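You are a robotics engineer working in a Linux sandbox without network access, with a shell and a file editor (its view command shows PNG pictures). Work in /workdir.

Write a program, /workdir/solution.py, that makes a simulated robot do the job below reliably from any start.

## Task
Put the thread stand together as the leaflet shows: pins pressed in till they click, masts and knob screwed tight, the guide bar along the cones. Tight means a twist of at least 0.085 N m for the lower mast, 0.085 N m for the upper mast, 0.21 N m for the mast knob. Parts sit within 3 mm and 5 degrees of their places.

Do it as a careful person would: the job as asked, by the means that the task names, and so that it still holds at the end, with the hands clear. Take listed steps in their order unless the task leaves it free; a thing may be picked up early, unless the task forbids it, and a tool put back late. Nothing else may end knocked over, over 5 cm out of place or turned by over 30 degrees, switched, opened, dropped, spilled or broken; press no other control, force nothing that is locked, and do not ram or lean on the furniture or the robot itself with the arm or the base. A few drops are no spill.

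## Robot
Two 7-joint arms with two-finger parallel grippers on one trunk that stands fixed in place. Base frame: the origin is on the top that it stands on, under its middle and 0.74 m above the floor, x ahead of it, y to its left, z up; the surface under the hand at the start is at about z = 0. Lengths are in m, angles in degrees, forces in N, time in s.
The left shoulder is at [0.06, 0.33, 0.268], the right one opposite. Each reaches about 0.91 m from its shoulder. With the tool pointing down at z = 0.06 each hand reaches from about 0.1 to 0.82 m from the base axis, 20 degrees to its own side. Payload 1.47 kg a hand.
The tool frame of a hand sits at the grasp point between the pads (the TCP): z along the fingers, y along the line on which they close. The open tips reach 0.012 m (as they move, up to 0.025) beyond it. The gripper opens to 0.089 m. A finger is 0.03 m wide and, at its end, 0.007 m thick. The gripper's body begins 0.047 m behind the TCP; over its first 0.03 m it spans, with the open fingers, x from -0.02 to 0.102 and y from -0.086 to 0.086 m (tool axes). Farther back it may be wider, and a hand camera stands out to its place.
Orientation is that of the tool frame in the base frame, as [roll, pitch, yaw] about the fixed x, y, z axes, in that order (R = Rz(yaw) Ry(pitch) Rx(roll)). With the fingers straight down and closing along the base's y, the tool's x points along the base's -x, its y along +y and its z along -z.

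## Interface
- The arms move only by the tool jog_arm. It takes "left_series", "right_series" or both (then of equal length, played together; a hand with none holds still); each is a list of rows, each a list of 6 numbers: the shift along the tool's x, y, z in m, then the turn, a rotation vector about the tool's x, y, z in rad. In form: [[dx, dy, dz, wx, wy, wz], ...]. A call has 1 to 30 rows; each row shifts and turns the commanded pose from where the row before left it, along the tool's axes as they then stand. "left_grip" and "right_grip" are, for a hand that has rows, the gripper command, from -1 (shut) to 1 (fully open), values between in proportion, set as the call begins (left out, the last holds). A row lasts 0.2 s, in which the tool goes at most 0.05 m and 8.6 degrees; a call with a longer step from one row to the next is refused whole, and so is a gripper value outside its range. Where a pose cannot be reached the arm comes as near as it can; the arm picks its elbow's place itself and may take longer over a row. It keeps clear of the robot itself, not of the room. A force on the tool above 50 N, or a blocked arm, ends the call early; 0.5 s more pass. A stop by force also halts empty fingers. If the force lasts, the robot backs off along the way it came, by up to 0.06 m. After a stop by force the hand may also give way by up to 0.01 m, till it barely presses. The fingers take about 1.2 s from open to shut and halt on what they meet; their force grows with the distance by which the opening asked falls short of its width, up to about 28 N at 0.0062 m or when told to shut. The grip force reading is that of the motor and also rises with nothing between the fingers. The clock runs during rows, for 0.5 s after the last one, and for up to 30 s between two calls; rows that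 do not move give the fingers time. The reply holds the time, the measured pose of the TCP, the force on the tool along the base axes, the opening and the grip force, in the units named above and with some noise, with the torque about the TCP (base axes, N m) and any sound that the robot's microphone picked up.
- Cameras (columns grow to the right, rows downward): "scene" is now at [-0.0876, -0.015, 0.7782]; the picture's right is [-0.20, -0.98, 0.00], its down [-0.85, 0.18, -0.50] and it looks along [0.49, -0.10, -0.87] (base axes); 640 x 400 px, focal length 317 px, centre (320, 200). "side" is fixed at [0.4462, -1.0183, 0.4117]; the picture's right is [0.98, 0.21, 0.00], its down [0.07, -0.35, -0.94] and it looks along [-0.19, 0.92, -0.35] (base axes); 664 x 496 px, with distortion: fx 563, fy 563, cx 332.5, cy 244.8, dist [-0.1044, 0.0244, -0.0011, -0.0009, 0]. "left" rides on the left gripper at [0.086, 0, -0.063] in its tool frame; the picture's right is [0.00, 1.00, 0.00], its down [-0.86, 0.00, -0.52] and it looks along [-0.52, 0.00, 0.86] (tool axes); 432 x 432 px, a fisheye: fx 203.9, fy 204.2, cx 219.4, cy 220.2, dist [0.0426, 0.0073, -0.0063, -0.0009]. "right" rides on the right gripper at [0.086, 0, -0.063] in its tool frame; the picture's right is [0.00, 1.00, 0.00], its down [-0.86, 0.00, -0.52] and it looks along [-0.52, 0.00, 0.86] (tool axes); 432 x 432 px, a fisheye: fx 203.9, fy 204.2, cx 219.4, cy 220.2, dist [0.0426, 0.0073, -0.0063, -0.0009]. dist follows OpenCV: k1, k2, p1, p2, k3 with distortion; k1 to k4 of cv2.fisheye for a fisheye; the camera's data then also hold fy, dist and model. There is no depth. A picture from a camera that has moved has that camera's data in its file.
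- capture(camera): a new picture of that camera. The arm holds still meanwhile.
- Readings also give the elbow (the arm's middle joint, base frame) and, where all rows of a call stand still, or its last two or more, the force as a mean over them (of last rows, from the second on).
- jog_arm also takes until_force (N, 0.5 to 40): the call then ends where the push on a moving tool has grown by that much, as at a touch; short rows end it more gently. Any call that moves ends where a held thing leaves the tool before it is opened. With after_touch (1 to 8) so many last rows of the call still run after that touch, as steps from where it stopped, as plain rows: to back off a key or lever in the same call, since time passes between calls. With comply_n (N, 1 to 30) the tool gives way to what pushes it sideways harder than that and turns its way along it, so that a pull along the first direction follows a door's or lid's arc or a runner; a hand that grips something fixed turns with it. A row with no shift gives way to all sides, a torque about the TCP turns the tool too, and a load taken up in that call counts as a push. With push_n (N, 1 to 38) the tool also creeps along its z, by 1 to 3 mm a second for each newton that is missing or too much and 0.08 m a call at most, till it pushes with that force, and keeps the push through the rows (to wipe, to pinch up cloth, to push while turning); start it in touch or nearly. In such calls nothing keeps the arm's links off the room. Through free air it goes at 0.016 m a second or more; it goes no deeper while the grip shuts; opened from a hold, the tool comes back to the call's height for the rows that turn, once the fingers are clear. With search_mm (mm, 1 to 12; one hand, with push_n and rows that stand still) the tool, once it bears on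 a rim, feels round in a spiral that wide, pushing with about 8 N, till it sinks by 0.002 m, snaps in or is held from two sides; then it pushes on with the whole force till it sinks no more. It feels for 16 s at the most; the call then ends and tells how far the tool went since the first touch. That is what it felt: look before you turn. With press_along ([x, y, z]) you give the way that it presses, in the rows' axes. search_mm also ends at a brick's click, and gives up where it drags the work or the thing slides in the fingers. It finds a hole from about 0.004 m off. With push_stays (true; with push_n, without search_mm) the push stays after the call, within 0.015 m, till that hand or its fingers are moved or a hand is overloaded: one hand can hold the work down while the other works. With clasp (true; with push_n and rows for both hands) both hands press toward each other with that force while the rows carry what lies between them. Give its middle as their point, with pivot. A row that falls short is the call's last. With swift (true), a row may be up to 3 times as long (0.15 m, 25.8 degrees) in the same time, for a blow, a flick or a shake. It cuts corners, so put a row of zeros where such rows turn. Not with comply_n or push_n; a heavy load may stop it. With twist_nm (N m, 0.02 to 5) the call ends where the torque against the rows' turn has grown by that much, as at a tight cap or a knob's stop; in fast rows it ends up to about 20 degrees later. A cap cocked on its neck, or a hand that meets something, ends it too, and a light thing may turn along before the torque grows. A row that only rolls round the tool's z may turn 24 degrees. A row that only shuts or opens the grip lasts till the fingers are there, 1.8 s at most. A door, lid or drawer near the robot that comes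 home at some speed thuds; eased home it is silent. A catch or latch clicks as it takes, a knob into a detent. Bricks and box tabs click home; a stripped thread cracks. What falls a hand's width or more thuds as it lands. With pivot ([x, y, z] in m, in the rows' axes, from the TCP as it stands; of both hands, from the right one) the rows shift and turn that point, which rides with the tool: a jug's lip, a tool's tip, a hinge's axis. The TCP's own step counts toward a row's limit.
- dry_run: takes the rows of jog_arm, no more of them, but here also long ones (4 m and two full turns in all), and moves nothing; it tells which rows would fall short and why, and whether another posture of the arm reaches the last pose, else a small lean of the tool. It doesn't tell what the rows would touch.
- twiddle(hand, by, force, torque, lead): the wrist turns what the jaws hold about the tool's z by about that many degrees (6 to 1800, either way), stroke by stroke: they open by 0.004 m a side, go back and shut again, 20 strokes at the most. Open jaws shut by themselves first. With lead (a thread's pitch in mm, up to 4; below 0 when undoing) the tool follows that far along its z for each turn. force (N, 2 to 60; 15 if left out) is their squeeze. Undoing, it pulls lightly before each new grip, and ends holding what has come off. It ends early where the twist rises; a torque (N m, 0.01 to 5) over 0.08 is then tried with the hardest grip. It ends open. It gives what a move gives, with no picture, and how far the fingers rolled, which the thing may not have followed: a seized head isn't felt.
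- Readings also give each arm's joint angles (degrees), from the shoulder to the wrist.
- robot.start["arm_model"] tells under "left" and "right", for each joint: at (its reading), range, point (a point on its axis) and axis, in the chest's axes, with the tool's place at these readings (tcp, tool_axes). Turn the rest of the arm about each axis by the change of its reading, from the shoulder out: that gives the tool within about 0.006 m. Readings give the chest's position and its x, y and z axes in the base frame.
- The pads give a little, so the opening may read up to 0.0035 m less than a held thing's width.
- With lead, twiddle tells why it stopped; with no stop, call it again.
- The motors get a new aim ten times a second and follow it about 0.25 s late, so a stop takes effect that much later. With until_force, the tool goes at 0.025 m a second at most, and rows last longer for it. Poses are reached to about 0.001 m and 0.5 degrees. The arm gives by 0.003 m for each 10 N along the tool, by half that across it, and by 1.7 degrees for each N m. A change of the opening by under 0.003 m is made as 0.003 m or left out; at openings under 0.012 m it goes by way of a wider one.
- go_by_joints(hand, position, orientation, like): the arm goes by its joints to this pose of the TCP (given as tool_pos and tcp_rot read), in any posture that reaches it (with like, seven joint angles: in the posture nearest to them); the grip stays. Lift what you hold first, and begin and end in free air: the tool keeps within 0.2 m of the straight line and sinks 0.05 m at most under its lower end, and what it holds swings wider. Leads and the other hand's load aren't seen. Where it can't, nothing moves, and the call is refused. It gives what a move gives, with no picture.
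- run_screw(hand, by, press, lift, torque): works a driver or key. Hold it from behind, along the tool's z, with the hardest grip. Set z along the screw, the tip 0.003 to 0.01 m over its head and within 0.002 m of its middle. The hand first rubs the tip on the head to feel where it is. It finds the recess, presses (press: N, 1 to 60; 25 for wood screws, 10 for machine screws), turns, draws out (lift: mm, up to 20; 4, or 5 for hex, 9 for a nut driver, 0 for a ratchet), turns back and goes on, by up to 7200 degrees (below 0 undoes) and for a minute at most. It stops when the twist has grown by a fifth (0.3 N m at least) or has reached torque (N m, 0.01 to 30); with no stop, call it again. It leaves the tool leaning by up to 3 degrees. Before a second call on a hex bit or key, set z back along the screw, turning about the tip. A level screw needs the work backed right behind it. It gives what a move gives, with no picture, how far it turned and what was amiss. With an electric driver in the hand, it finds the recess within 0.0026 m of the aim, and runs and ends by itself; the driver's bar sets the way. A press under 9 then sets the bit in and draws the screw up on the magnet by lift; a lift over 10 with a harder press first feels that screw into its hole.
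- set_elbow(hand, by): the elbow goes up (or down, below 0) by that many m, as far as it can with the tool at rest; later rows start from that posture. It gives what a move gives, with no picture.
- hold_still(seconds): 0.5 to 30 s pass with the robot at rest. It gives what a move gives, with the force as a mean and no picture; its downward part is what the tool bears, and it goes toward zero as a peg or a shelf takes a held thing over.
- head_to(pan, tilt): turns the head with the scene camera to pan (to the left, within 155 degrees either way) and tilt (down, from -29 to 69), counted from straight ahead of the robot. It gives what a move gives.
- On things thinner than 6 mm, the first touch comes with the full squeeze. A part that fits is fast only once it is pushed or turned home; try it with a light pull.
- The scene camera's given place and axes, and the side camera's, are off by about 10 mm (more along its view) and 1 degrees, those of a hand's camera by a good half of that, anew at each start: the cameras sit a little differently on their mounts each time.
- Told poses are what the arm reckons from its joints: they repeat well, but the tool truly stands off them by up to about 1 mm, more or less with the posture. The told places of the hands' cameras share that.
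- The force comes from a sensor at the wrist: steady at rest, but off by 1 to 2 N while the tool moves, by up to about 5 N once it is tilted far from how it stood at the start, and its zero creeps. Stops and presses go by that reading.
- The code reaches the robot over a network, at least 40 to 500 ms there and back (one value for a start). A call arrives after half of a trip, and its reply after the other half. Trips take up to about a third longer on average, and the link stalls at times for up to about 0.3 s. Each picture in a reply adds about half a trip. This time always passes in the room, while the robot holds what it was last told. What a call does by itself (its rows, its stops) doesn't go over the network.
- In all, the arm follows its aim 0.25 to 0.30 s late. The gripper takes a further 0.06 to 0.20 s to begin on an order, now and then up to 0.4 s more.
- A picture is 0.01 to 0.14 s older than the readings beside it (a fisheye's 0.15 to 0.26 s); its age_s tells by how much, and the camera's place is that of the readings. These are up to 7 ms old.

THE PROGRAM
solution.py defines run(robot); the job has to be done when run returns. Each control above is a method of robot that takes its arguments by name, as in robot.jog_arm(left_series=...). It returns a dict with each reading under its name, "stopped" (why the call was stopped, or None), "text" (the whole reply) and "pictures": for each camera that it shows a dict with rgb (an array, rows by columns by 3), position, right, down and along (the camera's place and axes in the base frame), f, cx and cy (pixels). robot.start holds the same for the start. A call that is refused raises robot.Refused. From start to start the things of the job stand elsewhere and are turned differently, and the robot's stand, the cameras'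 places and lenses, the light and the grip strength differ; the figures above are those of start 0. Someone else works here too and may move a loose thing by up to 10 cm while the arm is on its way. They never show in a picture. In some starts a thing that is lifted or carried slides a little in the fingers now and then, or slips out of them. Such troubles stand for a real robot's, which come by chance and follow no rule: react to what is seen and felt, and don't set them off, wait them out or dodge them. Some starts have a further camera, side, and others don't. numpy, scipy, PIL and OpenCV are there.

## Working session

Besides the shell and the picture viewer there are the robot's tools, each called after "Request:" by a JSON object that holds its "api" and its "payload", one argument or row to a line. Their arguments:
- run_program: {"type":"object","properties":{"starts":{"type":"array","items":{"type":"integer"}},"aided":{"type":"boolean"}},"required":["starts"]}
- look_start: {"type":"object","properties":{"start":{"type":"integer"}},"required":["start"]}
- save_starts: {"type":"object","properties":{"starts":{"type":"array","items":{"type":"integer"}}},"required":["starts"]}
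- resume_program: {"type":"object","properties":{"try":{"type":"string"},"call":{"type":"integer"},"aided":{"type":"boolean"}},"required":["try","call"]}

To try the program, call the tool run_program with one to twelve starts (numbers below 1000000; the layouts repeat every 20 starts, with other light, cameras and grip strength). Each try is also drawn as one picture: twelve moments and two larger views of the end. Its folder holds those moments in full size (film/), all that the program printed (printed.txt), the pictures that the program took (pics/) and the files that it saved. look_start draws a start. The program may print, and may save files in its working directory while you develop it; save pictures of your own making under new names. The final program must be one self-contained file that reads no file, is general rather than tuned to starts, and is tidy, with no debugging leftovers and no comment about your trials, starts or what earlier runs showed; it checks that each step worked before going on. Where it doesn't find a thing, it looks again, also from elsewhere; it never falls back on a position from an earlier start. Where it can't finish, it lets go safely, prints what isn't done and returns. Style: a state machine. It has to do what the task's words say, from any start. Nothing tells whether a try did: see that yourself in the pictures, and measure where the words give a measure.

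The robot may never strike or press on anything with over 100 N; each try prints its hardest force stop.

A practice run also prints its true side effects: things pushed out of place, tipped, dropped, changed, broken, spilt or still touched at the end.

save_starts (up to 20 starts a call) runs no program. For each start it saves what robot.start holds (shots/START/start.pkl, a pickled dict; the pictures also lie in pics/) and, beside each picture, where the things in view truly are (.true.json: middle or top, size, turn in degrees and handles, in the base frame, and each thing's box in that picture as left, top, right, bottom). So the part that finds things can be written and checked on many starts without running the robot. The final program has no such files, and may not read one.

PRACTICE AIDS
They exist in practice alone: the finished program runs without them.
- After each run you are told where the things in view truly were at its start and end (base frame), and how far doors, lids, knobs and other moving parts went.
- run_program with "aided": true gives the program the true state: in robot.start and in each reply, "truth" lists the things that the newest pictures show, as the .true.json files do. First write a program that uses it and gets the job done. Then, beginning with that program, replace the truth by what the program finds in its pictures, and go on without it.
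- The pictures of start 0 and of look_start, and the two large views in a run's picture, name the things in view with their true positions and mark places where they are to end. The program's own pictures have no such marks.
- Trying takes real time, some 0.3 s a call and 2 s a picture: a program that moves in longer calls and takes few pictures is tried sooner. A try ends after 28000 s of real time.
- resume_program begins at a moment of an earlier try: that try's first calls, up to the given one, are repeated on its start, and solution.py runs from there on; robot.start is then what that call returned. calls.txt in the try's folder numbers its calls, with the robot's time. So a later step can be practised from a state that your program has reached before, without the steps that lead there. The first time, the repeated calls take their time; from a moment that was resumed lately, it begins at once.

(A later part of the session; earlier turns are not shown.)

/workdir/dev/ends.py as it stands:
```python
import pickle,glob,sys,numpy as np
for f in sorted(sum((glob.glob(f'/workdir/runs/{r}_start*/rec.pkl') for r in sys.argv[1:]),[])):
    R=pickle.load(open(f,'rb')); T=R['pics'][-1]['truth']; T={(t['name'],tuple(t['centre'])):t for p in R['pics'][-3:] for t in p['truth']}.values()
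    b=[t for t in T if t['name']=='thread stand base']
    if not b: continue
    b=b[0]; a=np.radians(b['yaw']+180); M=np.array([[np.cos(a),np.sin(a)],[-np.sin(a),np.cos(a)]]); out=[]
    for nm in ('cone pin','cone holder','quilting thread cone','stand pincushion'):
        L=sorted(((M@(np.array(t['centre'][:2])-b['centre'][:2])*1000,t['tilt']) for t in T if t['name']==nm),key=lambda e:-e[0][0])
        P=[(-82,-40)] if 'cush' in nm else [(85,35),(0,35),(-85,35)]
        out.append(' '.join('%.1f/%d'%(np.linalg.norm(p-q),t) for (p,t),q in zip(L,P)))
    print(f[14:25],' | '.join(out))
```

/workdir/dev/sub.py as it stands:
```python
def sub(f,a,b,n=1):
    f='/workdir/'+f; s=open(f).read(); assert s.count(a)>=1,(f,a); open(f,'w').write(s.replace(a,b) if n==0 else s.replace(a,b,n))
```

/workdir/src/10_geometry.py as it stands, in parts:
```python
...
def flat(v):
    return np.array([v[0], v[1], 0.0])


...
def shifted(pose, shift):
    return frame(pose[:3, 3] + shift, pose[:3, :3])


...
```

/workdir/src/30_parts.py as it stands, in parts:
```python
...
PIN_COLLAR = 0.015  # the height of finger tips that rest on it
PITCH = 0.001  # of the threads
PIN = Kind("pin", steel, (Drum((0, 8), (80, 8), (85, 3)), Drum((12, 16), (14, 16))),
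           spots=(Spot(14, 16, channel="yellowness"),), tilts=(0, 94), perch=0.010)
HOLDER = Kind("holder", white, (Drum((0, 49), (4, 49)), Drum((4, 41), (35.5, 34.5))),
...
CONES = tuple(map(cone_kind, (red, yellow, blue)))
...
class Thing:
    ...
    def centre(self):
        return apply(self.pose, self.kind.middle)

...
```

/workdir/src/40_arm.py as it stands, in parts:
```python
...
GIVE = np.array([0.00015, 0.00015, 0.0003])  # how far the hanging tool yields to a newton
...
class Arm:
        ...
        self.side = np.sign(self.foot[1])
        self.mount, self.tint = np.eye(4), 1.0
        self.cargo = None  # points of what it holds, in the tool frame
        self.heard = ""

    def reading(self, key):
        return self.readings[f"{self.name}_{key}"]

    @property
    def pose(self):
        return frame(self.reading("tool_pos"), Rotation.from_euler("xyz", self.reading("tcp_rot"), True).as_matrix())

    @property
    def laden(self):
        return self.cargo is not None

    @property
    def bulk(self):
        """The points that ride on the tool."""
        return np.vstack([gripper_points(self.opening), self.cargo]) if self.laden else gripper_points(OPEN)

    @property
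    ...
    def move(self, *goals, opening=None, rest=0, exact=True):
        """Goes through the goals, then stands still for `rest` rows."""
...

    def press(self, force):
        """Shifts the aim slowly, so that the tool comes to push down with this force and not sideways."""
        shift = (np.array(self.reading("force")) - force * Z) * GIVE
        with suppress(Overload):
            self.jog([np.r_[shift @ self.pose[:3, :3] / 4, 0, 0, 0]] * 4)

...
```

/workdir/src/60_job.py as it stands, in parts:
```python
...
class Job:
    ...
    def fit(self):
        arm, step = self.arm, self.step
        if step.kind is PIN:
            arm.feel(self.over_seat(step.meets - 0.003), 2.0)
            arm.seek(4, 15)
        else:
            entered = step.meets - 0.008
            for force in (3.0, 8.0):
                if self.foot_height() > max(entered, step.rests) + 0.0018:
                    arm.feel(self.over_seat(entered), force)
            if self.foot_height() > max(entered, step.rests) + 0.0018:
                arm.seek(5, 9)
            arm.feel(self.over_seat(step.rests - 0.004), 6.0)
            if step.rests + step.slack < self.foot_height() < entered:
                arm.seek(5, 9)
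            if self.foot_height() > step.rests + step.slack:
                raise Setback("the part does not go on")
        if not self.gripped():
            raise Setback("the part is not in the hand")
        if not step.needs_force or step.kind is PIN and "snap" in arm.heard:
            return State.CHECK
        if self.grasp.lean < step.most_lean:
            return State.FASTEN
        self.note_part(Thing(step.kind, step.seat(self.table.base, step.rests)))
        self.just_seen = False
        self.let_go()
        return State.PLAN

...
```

```bash
cd /workdir; python - <<'E'
exec(open('dev/sub.py').read())
C='src/50_cell.py'; J='src/60_job.py'; P='src/45_plan.py'; A='src/40_arm.py'
sub(A,'''    def press(self, force):
        """Shifts the aim slowly, so that the tool comes to push down with this force and not sideways."""
        shift = (np.array(self.reading("force")) - force * Z) * GIVE
''','''    def centre(self, play):
        """Leans what it holds to four sides of a loose seat, and shifts it away from those that push back."""
        start, pushes = shifted(self.pose, 0.001 * Z), []
        for side in (0 * Z, X, -X, Y, -Y):
            self.move(shifted(start, play * side), rest=2, exact=False)
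            pushes.append(flat(self.force))
        shift = np.clip(0.0004 * np.sum(pushes - pushes[0], axis=0), -0.8 * play, 0.8 * play)
        self.move(shifted(start, shift - 0.001 * Z), exact=False)

    def press(self, force):
        """Shifts the aim slowly, so that the tool comes to push down with this force and not sideways."""
        shift = (self.force - force * Z) * GIVE
''')
sub(A,'''    @property
    def laden(self):''','''    @property
    def force(self):
        return np.array(self.reading("force"))

    @property
    def laden(self):''')
sub(J,'''        if not step.needs_force or step.kind is PIN and "snap" in arm.heard:''','''        if step.kind in CONES:
            arm.centre(CONE_PLAY)
        if not step.needs_force or step.kind is PIN and "snap" in arm.heard:''')
sub('src/30_parts.py',"PITCH = 0.001  # of the threads\n","PITCH = 0.001  # of the threads\nCONE_PLAY = 0.0024  # how far a cone can shift from the middle of its holder\n")
E
awk 'length>120{print FILENAME":"FNR": "$0}' src/*.py; cat src/15_solids.py src/25_base.py; sed -n 36,137p src/20_view.py; sed -n 1,58p src/30_parts.py
```

```text
src/20_view.py:43:         return (cv2.medianBlur(np.clip(image[tuple(nearest)] * scale + 20, 0, 255).astype(np.uint8), size) - 20.0) / scale
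src/30_parts.py:18:     return np.max([ramp(duller, 0.02, 0.2), ramp(greyer, 0.04, 0.16), over_base], axis=0) * plain * ramp(duller, 1.7, 1.2)
src/35_find.py:115:                 traces += [trace(view, image, thing.pose, *edge, reach, 0.05) for image, *edge in facing_spots(thing, view)]
src/35_find.py:152:         votes = np.mean([layer(p) for p in inner], axis=0) - np.mean([layer(p) for p in points + 0.007 * outward], axis=0)
src/35_find.py:231:     return max(kept, slipped, key=lambda thing: thing.score + verdict(thing, [view], strict=True) + 0.15 * (thing is kept))
src/40_arm.py:124:             count = max(1.0, np.linalg.norm(b - a) / shift, np.hypot(turned, between(start[:3, 2], goal[:3, 2])) / angle)
src/40_arm.py:230:         marks = np.r_[np.arange(0, length - 0.014, max(0.005, length / 20)), np.arange(max(0, length - 0.012), length, 0.002), length]
src/45_plan.py:70:             + [Step(f"{side} holder", HOLDER, hole, 0.093, 0.023, 0.023, [(0, 27), (0, 33)]) for side, hole in zip(sides, HOLES)]
src/45_plan.py:280:                     awkward = min(between(top, flat(arm.foot - spot)) + 200 * gap(arm.foot, spot) for arm in self.table.arms)
src/60_job.py:175:         rotation = swing(part.pose[:3, 2], seen.pose[:3, 2]) @ part.pose[:3, :3] if part.kind.round else seen.pose[:3, :3]
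src/60_job.py:184:         grasp.pose = shifted(grasp.pose, Z * max(0.0, sunk(apply(grasp.pose, gripper_points(grasp.width)), table.supports) + 0.001))
src/60_job.py:206:         if self.arm.feel(shifted(self.place, -0.003 * Z), 3.0) > 0.007 and self.step.kind is PIN and not self.held().lying:
def beyond(excess):
    """Signed distance from how far points lie outside each pair of faces."""
    return np.linalg.norm(np.maximum(excess, 0.0), axis=-1) + np.minimum(excess.max(axis=-1), 0.0)


class Drum:
    """A convex solid turned round an upright axis, given by (height, width) pairs in mm."""

    RING = np.array([heading(angle) for angle in range(0, 360, 10)])

    def __init__(self, *profile, at=(0.0, 0.0)):
        self.z, self.r = np.array(profile).T / [[1000.0], [2000.0]]
        self.at = flat(at)
        self.corners = self.rings(self.z)

    def rings(self, heights):
        return np.vstack([self.at + self.RING * np.interp(z, self.z, self.r) + Z * z for z in heights])

    def skin(self, step):
        """Points all over the side."""
        return self.rings(np.union1d(self.z, np.arange(self.z[0], self.z[-1], step)))

    def distance(self, p):
        radial = np.hypot(p[..., 0] - self.at[0], p[..., 1] - self.at[1]) - np.interp(p[..., 2], self.z, self.r)
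        axial = np.maximum(self.z[0] - p[..., 2], p[..., 2] - self.z[-1])
        return beyond(np.stack([radial, axial], axis=-1))


class Box:
    """A block between two bounds on each axis, given in mm."""

    def __init__(self, x, y, z):
        self.bounds = np.sort([x, y, z]) / 1000.0
        self.corners = np.array(list(itertools.product(*self.bounds)))

    def distance(self, p):
        return beyond(np.abs(p - self.bounds.mean(axis=1)) - np.ptp(self.bounds, axis=1) / 2)

    def skin(self, step):
        """Points all over the faces."""
        axes = [np.linspace(a, b, int(np.ceil((b - a) / step)) + 1) for a, b in self.bounds]
        points = np.array(list(itertools.product(*axes)))
        return points[self.distance(points) > -1e-6]
# ---------------------------------------------------------------- the stand's base
# Its frame has x along the long side, to the left, and y from the stud to the holes.

BASE = Box((-125, 125), (-75, 75), (0, 20))
BASE_TOP = 0.020
HOLES = np.array([[x, 0.035, BASE_TOP] for x in (0.085, 0.0, -0.085)])
STUD = np.array([0.0, -0.045, BASE_TOP])
RING = np.array([-0.082, -0.040, BASE_TOP])
BORE = Drum((0, 8.5))
BASE_COLOUR = np.array([0.887, 1.0, 0.819])


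def level_pose(x, y, yaw, z=0.0):
    return frame((x, y, z), turn(Z, yaw))


def spot_base(view):
    """The base's pose from a view of the whole table, or None."""
    cell = 0.003
    grid = np.stack(np.meshgrid(np.arange(-0.1, 0.8, cell), np.arange(-0.7, 0.7, cell), [BASE_TOP]), -1)[:, :, 0]
    pixels = view.project(grid)
    green = (sample(view.warmth, pixels) < -0.01) & (sample(view.yellowness, pixels) > 0.08)
    green = cv2.morphologyEx(green.astype(np.uint8), cv2.MORPH_OPEN, np.ones((5, 5)))
    for contour in cv2.findContours(green, cv2.RETR_EXTERNAL, cv2.CHAIN_APPROX_SIMPLE)[0]:
        centre, size, angle = cv2.minAreaRect(contour)
        filled = cv2.contourArea(contour) > 0.8 * size[0] * size[1]
        if filled and np.allclose(np.sort(size) * cell, (0.15, 0.25), atol=0.025):
            x, y = grid[0, 0, :2] + cell * np.array(centre)
            return level_pose(x, y, (angle + 90.0 * (size[0] < size[1])) % 180.0)
    return None


def trace_sides(view, base, reach):
    points, tangents = rim(BASE.corners, apply(inverse(base), view.eye), 0.03)
    upper = points[:, 2] > BASE_TOP - 1e-4
    return trace(view, -view.colours[..., 0], base, points[upper], tangents[upper], reach, 8.0)


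def trace_holes(view, base, reach):
    rims = [rim(BORE.corners + hole, apply(inverse(base), view.eye), 0.008) for hole in HOLES]
    return trace(view, -view.light, base, *map(np.vstack, zip(*rims)), reach, 0.1)


def calibrate(views, base):
    """Fits the base's pose and a hand camera's mount to views of the base; also gives the share that fits."""
    spread = [0.03, 0.03, 0.1] + [0.01] * 3 + [0.02] * 3 + [1.0]
    guess, start = np.zeros(10), base

    def poses(v):
        return start @ twisted([v[0], v[1], 0, 0, 0, v[2]]), twisted(v[3:9])

    for reach, holes in ((40, False), (20, False), (10, False), (5, False), (3, True), (2, True)):
        if holes and reach == 3:
            half_turn = frame(rotation=turn(Z, 180))
            sharp = [sum(trace_holes(v, pose, 2).weight.sum() for v in views) for pose in (base, base @ half_turn)]
            start = base = base @ half_turn if sharp[1] > sharp[0] else base
            guess[:3] = 0.0
        sides = [trace_sides(view, base, reach) for view in views]
        bores = [trace_holes(view, base, reach) for view in views if holes]

        def misfit(v):
            pose, mount = poses(v)
            return np.concatenate([t.misfit(pose, t.view.told @ mount, v[9]) for t in sides]
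                                  + [t.misfit(pose, t.view.told @ mount) for t in bores]) * min(1.0, 3.0 / reach)

        guess = solve(misfit, guess, spread)
        base, mount = poses(guess)
        for view in views:
            view.correct(mount, 1.0)
    errors = misfit(guess)
    return base, mount, float(np.mean(np.abs(errors[errors != 0]) < 1.0))


def colour_cast(views, base):
    """The channel gains that give the base its proper green."""
    face = apply(base, Box((-100, 100), (-50, 50), (20, 20)).skin(0.01))
    colours = np.vstack([sample(view.raw, view.project(face[view.shows(face)])) for view in views]) + 1.0
    return BASE_COLOUR / np.median(colours / colours[:, 1:2], axis=0)
        off = np.linalg.norm(p[..., :2], axis=-1, keepdims=True) + 1e-12
        angle = np.minimum(np.arctan2(off, p[..., 2:]), 1.5)
        return self.middle + self.focal * p[..., :2] * self.bend(angle) / off

    def usual(self, image, size, scale):
        """The median of each pixel's surroundings, leaving out what is hidden."""
        nearest = distance_transform_edt(self.clear == 0, return_distances=False, return_indices=True)
        return (cv2.medianBlur(np.clip(image[tuple(nearest)] * scale + 20, 0, 255).astype(np.uint8), size) - 20.0) / scale

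    def shows(self, points):
        return sample(self.clear, self.project(points)) > 0.99

    def blank(self, points):
        """Marks the picture as hidden within the hull of these points."""
        hull = cv2.convexHull(self.project(points).round().astype(np.int32))
        cv2.fillConvexPoly(self.clear, hull, 0.0)
        cv2.polylines(self.clear, [hull], True, 0.0, 5)

    def without(self, things):
        """The same view, with what these things cover marked as hidden."""
        view = copy(self)
        view.clear = self.clear.copy()
        for thing in things:
            view.blank(apply(thing.pose, thing.kind.corners))
        return view


def sample(image, pixels):
    """Reads an image between its pixels; zero outside of it."""
    listed = pixels.reshape(-1, 2).astype(np.float32)
    width = 1024
    padded = np.vstack([listed, np.zeros((width - len(listed) % width, 2), np.float32)])
    values = cv2.remap(image, padded.reshape(-1, width, 2), None, cv2.INTER_LINEAR)
    return values.reshape(len(padded), -1)[:len(listed)].reshape(pixels.shape[:-1] + image.shape[2:])


def rim(corners, eye, spacing=0.015):
    """Points on the outline of a convex solid seen from `eye`, and the way the outline runs."""
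    rays = (corners - eye) @ swing(Z, corners.mean(axis=0) - eye)
    seen = rays[:, :2] / np.maximum(rays[:, 2:], 1e-4)
    order = cv2.convexHull((seen * 1000).astype(np.float32), returnPoints=False)[:, 0]
    loop = corners[np.r_[order, order[0]]]
    run = np.r_[0.0, np.cumsum(np.linalg.norm(np.diff(unit(loop - eye), axis=0), axis=1))]
    stops = np.linspace(0.0, run[-1], max(12, int(run[-1] / spacing)), endpoint=False)

    def at(shift):
        return np.column_stack([np.interp((stops + shift) % run[-1], run, c) for c in loop.T])

    return at(0.0), unit(at(0.002) - at(-0.002))


def normals(view, points, tangents):
    """Picture points of an outline and the unit steps that lead out of it."""
    pixels = view.project(points)
    along = unit(view.project(points + 1e-4 * tangents) - pixels)
    return pixels, np.stack([along[..., 1], -along[..., 0]], axis=-1)


@dataclass
class Trace:
    """Where a picture shows the edges that belong to some points of a model."""
    view: View
    points: np.ndarray
    found: np.ndarray
    outward: np.ndarray
    weight: np.ndarray

    def misfit(self, pose, camera=None, swell=0.0):
        pixels = self.view.project(apply(pose, self.points), camera)
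        return (np.sum((pixels - self.found) * self.outward, axis=1) + swell) * self.weight


def trace(view, image, pose, points, tangents, reach, full):
    """Seeks the steepest fall of `image` within `reach` pixels across an outline.

    A fall of `full` per pixel gets the whole weight; in a colour image any change counts.
    """
    pixels, outward = normals(view, apply(pose, points), tangents @ pose[:3, :3].T)
    steps = np.arange(-reach - 1.0, reach + 1.01, 0.5)
    line = pixels[:, None] + steps[:, None] * outward[:, None]
    profile = sample(image, line)
    fall = profile[:, :-2] - profile[:, 2:]
    if fall.ndim == 3:
        fall = np.linalg.norm(fall, axis=2)
    steps = steps[1:-1]
    peak = np.argmax(fall * np.exp(-0.5 * (steps / reach) ** 2), axis=1)
    height = fall[np.arange(len(fall)), peak]
    mass = np.maximum(fall - 0.5 * height[:, None], 0.0) * (np.abs(steps - steps[peak, None]) <= 1.5) + 1e-9
    offset = mass @ steps / mass.sum(axis=1)
    weight = np.clip(height / full, 0.0, 1.0) * (sample(view.clear, line).min(axis=1) > 0.99)
    return Trace(view, points, pixels + offset[:, None] * outward, outward, weight)


def solve(misfit, start, spread):
    """Robust fit of parameters that are expected within `spread` of zero."""
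    spread = np.asarray(spread, float)

    def terms(scaled):
        pixels = misfit(scaled * spread)
        return np.r_[np.sign(pixels) * np.sqrt(np.log1p((pixels / 0.6) ** 2)), 2.0 * scaled]

    return least_squares(terms, start / spread, method="lm", diff_step=None, xtol=1e-4, ftol=1e-4).x * spread
# ---------------------------------------------------------------- the parts and their looks

def ramp(value, none, full):
    return np.clip((value - none) / (full - none), 0.0, 1.0)


def white(view):
    return (ramp(view.yellowness, 0.28, 0.14) * ramp(view.warmth, -0.09, -0.04) * ramp(view.warmth, 0.35, 0.25)
            * ramp(view.light, 4.1, 4.6))


def steel(view):
    """Steel that stands mirrors the table, only duller or greyer."""
    duller = view.usual(view.light, 61, 40.0) - view.light
    greyer = view.usual(view.yellowness, 61, 200.0) - view.yellowness
    plain = ramp(view.yellowness, 0.85, 0.65) * ramp(view.yellowness, -0.2, -0.1) * ramp(view.warmth, 0.55, 0.4)
    over_base = ramp(view.usual(view.warmth, 81, 100.0), -0.02, -0.07) * ramp(view.warmth, -0.06, 0.0)
    return np.max([ramp(duller, 0.02, 0.2), ramp(greyer, 0.04, 0.16), over_base], axis=0) * plain * ramp(duller, 1.7, 1.2)


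def grey(view):
    """Steel that lies mirrors the ceiling."""
    return (ramp(view.yellowness - 0.8 * view.warmth, 0.2, 0.1) * ramp(view.yellowness, -0.2, -0.1)
            * ramp(view.warmth, 0.35, 0.2))


def dark(view):
    return ramp(view.usual(view.light, 121, 40.0) - view.light, 0.25, 0.7)


def black(view):
    return dark(view) * ramp(view.yellowness, 0.5, 0.3) * ramp(np.abs(view.warmth - 0.12), 0.35, 0.2)


def brown(view):
    return dark(view) * ramp(view.warmth, 0.3, 0.48) * ramp(view.warmth - view.yellowness, 0.7, 0.35)


def crimson(view):
    return ramp(view.warmth - view.yellowness, 0.1, 0.55) * ramp(view.warmth, 1.9, 1.5)


def green(view):
    return ramp(view.warmth, 0.06, -0.04) * ramp(view.yellowness, 0.0, 0.06)


def pale(view):
    return ramp(view.usual(view.warmth, 201, 300.0) - view.warmth, -0.06, 0.06) * ramp(view.warmth, -0.08, -0.04)


def red(view):
    return ramp(view.warmth, 0.6, 1.2) * ramp(view.yellowness, -0.1, -0.02)


def yellow(view):
    return ramp(view.yellowness - 3 * view.warmth, 0.05, 0.35) * ramp(view.yellowness, 0.5, 0.8)
```

```bash
cd /workdir && cat dev/build.sh && awk 'length>120{print FILENAME":"FNR": "$0}' src/*.py && grep -n diff_step src/*.py
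```

```text
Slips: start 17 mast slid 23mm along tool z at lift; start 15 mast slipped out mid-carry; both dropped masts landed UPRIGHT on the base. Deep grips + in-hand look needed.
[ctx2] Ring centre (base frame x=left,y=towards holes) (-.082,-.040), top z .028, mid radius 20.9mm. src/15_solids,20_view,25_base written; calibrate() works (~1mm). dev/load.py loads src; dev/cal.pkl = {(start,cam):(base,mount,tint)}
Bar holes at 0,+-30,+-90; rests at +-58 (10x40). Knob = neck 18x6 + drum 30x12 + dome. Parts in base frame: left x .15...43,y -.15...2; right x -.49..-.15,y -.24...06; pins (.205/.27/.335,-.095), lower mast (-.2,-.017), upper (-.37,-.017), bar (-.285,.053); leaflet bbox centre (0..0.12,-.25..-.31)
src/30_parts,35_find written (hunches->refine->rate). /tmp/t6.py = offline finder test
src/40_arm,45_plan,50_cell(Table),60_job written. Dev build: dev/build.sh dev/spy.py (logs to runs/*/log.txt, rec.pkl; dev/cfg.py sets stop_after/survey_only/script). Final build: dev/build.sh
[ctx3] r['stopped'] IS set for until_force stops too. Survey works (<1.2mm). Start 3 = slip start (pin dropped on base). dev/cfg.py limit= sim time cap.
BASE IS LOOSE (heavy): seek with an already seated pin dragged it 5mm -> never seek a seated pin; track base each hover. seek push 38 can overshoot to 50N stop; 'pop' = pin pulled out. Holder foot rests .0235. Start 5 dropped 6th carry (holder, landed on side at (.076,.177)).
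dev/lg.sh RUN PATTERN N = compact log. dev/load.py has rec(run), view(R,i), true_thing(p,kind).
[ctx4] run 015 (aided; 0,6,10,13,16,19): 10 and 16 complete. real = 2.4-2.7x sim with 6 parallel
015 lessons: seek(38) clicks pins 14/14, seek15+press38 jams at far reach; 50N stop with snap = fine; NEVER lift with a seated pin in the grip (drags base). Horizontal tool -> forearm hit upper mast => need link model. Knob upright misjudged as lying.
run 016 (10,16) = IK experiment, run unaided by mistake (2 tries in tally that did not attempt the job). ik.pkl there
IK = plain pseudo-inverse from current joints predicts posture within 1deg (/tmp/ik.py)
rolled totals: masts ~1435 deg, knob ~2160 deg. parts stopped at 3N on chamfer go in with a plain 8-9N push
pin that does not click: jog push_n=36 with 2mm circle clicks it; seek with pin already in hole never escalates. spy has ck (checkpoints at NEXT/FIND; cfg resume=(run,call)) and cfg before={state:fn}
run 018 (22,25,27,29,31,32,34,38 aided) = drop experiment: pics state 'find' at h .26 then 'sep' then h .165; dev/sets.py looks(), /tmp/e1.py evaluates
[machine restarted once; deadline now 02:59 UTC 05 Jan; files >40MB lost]
#!/bin/bash
cd /workdir
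python3 - "$@" <<'P'
import glob,sys
fs=sorted(glob.glob('src/*.py'))+sys.argv[1:]
open('solution.py','w').write('\n\n\n'.join(open(f).read().strip('\n') for f in fs)+'\n')
P
python3 -m py_compile solution.py && wc -l solution.py
src/20_view.py:43:         return (cv2.medianBlur(np.clip(image[tuple(nearest)] * scale + 20, 0, 255).astype(np.uint8), size) - 20.0) / scale
src/30_parts.py:18:     return np.max([ramp(duller, 0.02, 0.2), ramp(greyer, 0.04, 0.16), over_base], axis=0) * plain * ramp(duller, 1.7, 1.2)
src/35_find.py:115:                 traces += [trace(view, image, thing.pose, *edge, reach, 0.05) for image, *edge in facing_spots(thing, view)]
src/35_find.py:152:         votes = np.mean([layer(p) for p in inner], axis=0) - np.mean([layer(p) for p in points + 0.007 * outward], axis=0)
src/35_find.py:231:     return max(kept, slipped, key=lambda thing: thing.score + verdict(thing, [view], strict=True) + 0.15 * (thing is kept))
src/40_arm.py:124:             count = max(1.0, np.linalg.norm(b - a) / shift, np.hypot(turned, between(start[:3, 2], goal[:3, 2])) / angle)
src/40_arm.py:230:         marks = np.r_[np.arange(0, length - 0.014, max(0.005, length / 20)), np.arange(max(0, length - 0.012), length, 0.002), length]
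src/45_plan.py:70:             + [Step(f"{side} holder", HOLDER, hole, 0.093, 0.023, 0.023, [(0, 27), (0, 33)]) for side, hole in zip(sides, HOLES)]
src/45_plan.py:280:                     awkward = min(between(top, flat(arm.foot - spot)) + 200 * gap(arm.foot, spot) for arm in self.table.arms)
src/60_job.py:175:         rotation = swing(part.pose[:3, 2], seen.pose[:3, 2]) @ part.pose[:3, :3] if part.kind.round else seen.pose[:3, :3]
src/60_job.py:184:         grasp.pose = shifted(grasp.pose, Z * max(0.0, sunk(apply(grasp.pose, gripper_points(grasp.width)), table.supports) + 0.001))
src/60_job.py:206:         if self.arm.feel(shifted(self.place, -0.003 * Z), 3.0) > 0.007 and self.step.kind is PIN and not self.held().lying:
src/20_view.py:137:    return least_squares(terms, start / spread, method="lm", diff_step=None, xtol=1e-4, ftol=1e-4).x * spread
```

```bash
cd /workdir && sed -n 38,44p src/20_view.py; echo ---; sed -n 12,19p src/30_parts.py; echo ---; sed -n 110,117p src/35_find.py; echo ---; sed -n 148,154p src/35_find.py; echo ---; sed -n 224,232p src/35_find.py; echo ---; sed -n 119,127p src/40_arm.py; echo ---; sed -n 222,275p src/40_arm.py; echo ---; sed -n 64,80p src/45_plan.py; echo ---; sed -n 274,283p src/45_plan.py
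```

```text
        return self.middle + self.focal * p[..., :2] * self.bend(angle) / off

    def usual(self, image, size, scale):
        """The median of each pixel's surroundings, leaving out what is hidden."""
        nearest = distance_transform_edt(self.clear == 0, return_distances=False, return_indices=True)
        return (cv2.medianBlur(np.clip(image[tuple(nearest)] * scale + 20, 0, 255).astype(np.uint8), size) - 20.0) / scale

---
def steel(view):
    """Steel that stands mirrors the table, only duller or greyer."""
    duller = view.usual(view.light, 61, 40.0) - view.light
    greyer = view.usual(view.yellowness, 61, 200.0) - view.yellowness
    plain = ramp(view.yellowness, 0.85, 0.65) * ramp(view.yellowness, -0.2, -0.1) * ramp(view.warmth, 0.55, 0.4)
    over_base = ramp(view.usual(view.warmth, 81, 100.0), -0.02, -0.07) * ramp(view.warmth, -0.06, 0.0)
    return np.max([ramp(duller, 0.02, 0.2), ramp(greyer, 0.04, 0.16), over_base], axis=0) * plain * ramp(duller, 1.7, 1.2)

---
            if reach > 4:
                traces += [trace(view, image, thing.pose, points[bounds], tangents[bounds], reach, 0.2)
                           for image, bounds in patches(thing, view, coloured)]
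            else:
                traces.append(trace(view, view.colours, thing.pose, points, tangents, reach, 5.0))
                traces += [trace(view, image, thing.pose, *edge, reach, 0.05) for image, *edge in facing_spots(thing, view)]
        if not traces:
            break
---
        points, tangents = rim(corners, 10 * Z, kind.size / 60)
        outward = np.cross(Z, tangents)
        core = np.linspace(body.min(axis=0), body.max(axis=0), 12)[1:-1] * (Z if kind.round else X + Z)
        inner = np.vstack([points[::2] - 0.004 * outward[::2], apply(pose, core)])
        votes = np.mean([layer(p) for p in inner], axis=0) - np.mean([layer(p) for p in points + 0.007 * outward], axis=0)
        peaks = (votes == cv2.dilate(votes, np.ones((7, 7)))) & (votes > 0.08)
        found += [Thing(kind, shifted(pose, p), float(vote)) for p, vote in zip(grid[peaks], votes[peaks])]
---
    poses = [shifted(expected.pose, way * length) for way in ways for length in np.arange(-0.004, 0.04, 0.002)]
    if not expected.kind.round:
        poses += [turned_about(tool @ frame(0.018 * Z), Y, angle) @ expected.pose for angle in range(-30, 31)]
    slipped = max((Thing(expected.kind, pose) for pose in poses),
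                  key=lambda thing: verdict(thing, [view]) - 3 * np.linalg.norm(thing.centre - expected.centre))
    kept, slipped = (refine(thing, [view], [0.0015, 0.0003, 0.003, 0.2, 1.5, 0.2], tool[:3, :3], (3, 2, 2))
                     for thing in (expected, slipped))
    return max(kept, slipped, key=lambda thing: thing.score + verdict(thing, [view], strict=True) + 0.15 * (thing is kept))
---
            if abs(wrap(change)) < 30:
                change = wrap(change)
            yaw, turned = bearing(a) + roll, change + wrap(bearing(b) - bearing(a))
            room, wrist_room = (min(enough, *(gap(apply(pose, point), self.foot) for pose in (start, goal)))
                                for point, enough in ((0 * Z, SWING), (WRIST, 0.24)))
            count = max(1.0, np.linalg.norm(b - a) / shift, np.hypot(turned, between(start[:3, 2], goal[:3, 2])) / angle)
            for t in np.linspace(0, 1, int(np.ceil(count)) + 1)[1:]:
                p, along = a + t * (b - a), unit(start[:3, 2] + t * (goal[:3, 2] - start[:3, 2]))
                ahead, aside, _ = turn(Z, -bearing(p)) @ along * WRIST[2]
---
            self.readings.update(self.robot.go_by_joints(
                hand=self.name, position=pose[:3, 3].tolist(), like=[float(first), -35, 0, 130, 0, 85, 0],
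                orientation=Rotation.from_matrix(pose[:3, :3]).as_euler("xyz", True).tolist()))

    def feel(self, goal, force):
        """Creeps to the goal unless it meets something; returns the distance left."""
        whole = step_between(self.pose, goal)
        length = max(float(np.linalg.norm(whole[:3])), 1e-4)
        marks = np.r_[np.arange(0, length - 0.014, max(0.005, length / 20)), np.arange(max(0, length - 0.012), length, 0.002), length]
        start = self.pose
        poses = [start @ twisted(whole * mark / length) for mark in marks]
        touched = self.jog([step_between(a, b) for a, b in zip(poses, poses[1:])], until_force=force)
        left = float(np.linalg.norm(step_between(self.pose, goal)[:3]))
        if left > 0.008 and not touched:
            raise OutOfReach(f"the {self.name} arm fell short")
        return left

    def seek(self, radius_mm, force):
        """Feels round for the hole under what it holds and pushes that down."""
        self.jog([STILL] * 5, search_mm=radius_mm, push_n=force, press_along=(-Z @ self.pose[:3, :3]).tolist())

    def centre(self, play):
        """Leans what it holds to four sides of a loose seat, and shifts it away from those that push back."""
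        start, pushes = shifted(self.pose, 0.001 * Z), []
        for side in (0 * Z, X, -X, Y, -Y):
            self.move(shifted(start, play * side), rest=2, exact=False)
            pushes.append(flat(self.force))
        shift = np.clip(0.0004 * np.sum(pushes - pushes[0], axis=0), -0.8 * play, 0.8 * play)
        self.move(shifted(start, shift - 0.001 * Z), exact=False)

    def press(self, force):
        """Shifts the aim slowly, so that the tool comes to push down with this force and not sideways."""
        shift = (self.force - force * Z) * GIVE
        with suppress(Overload):
            self.jog([np.r_[shift @ self.pose[:3, :3] / 4, 0, 0, 0]] * 4)

    def screw(self, angle, torque):
        """Turns what is between the fingers clockwise; returns how far, and whether it is tight."""
        reply = self.robot.twiddle(hand=self.name, by=angle, force=25, torque=torque, lead=PITCH * 1000)
        self.readings.update(reply)
        return reply["fingers rolled"], "torque asked" in str(reply["stopped"])

    def nip_up(self, torque):
        """Adds one slow stroke, as the quick ones can end by easing the threads back a little."""
        self.grip(0.0)
        self.jog([np.radians([0, 0, 0, 0, 0, 1])] * 15, twist_nm=torque)

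    def grip(self, opening):
        self.jog([STILL], opening)

    def look(self):
        view = View(self.robot.capture(camera=self.name)["pictures"][self.name], self.mount, self.tint)
        for box in fingers(self.opening) + [HOUSING[0], Box((-22, 22), (-70, 70), (-80, -50))]:
            view.blank(apply(self.pose, box.skin(0.02)))
---
    return 0.0 if thing.kind.round else wrap(2 * (bearing(base[:3, 0]) - bearing(thing.pose[:3, 0]))) / 2


def leaflet_steps():
    sides = ("left", "middle", "right")
    return ([Step(f"{side} pin", PIN, hole, 0.020, 0.018, 0.008, [(0, 37)]) for side, hole in zip(sides, HOLES)]
            + [Step(f"{side} holder", HOLDER, hole, 0.093, 0.023, 0.023, [(0, 27), (0, 33)]) for side, hole in zip(sides, HOLES)]
            + [Step("pincushion", CUSHION, RING, 0.028, 0.020, 0.020, [(0, 31), (0, 25)]),
               Step("lower mast", LOWER_MAST, STUD, 0.033, 0.024, 0.020, [(0, 72), (0, 86)], torque=0.085)]
            + [Step(kind.name, kind, hole, 0.093, 0.026, 0.026, [(0, 58), (0, 72)]) for kind, hole in zip(CONES, HOLES)]
            + [Step("upper mast", UPPER_MAST, STUD, 0.138, 0.125, 0.120, [(0, 58), (0, 70)], torque=0.085),
               Step("guide bar", BAR, STUD, 0.223, 0.205, 0.205, [(x, 11) for x in (0, 28, -28, 36, -36, 86, -86)]),
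               Step("knob", KNOB, STUD, 0.223, 0.219, 0.213, [(0, 24), (0, 12)], torque=0.21)])


@dataclass
class Grasp:
---

    def aside(self, cost, plan):
        for more, spot in self.lay_bys:
            for tilt, place in set_downs(plan.grasp, self.part.kind, spot):
                if tilt < self.part.tilt - 45 or tilt < self.part.tilt + 45 and gap(spot, self.part.centre) > 0.06:
                    top = (place @ plan.grasp.hold)[:3, 2]
                    awkward = min(between(top, flat(arm.foot - spot)) + 200 * gap(arm.foot, spot) for arm in self.table.arms)
                    later = (tilt > 0) * (self.detour - 1 + awkward / 100)
                    self.offer_place(cost + more + later, replace(plan, place=place, to_seat=False))
```

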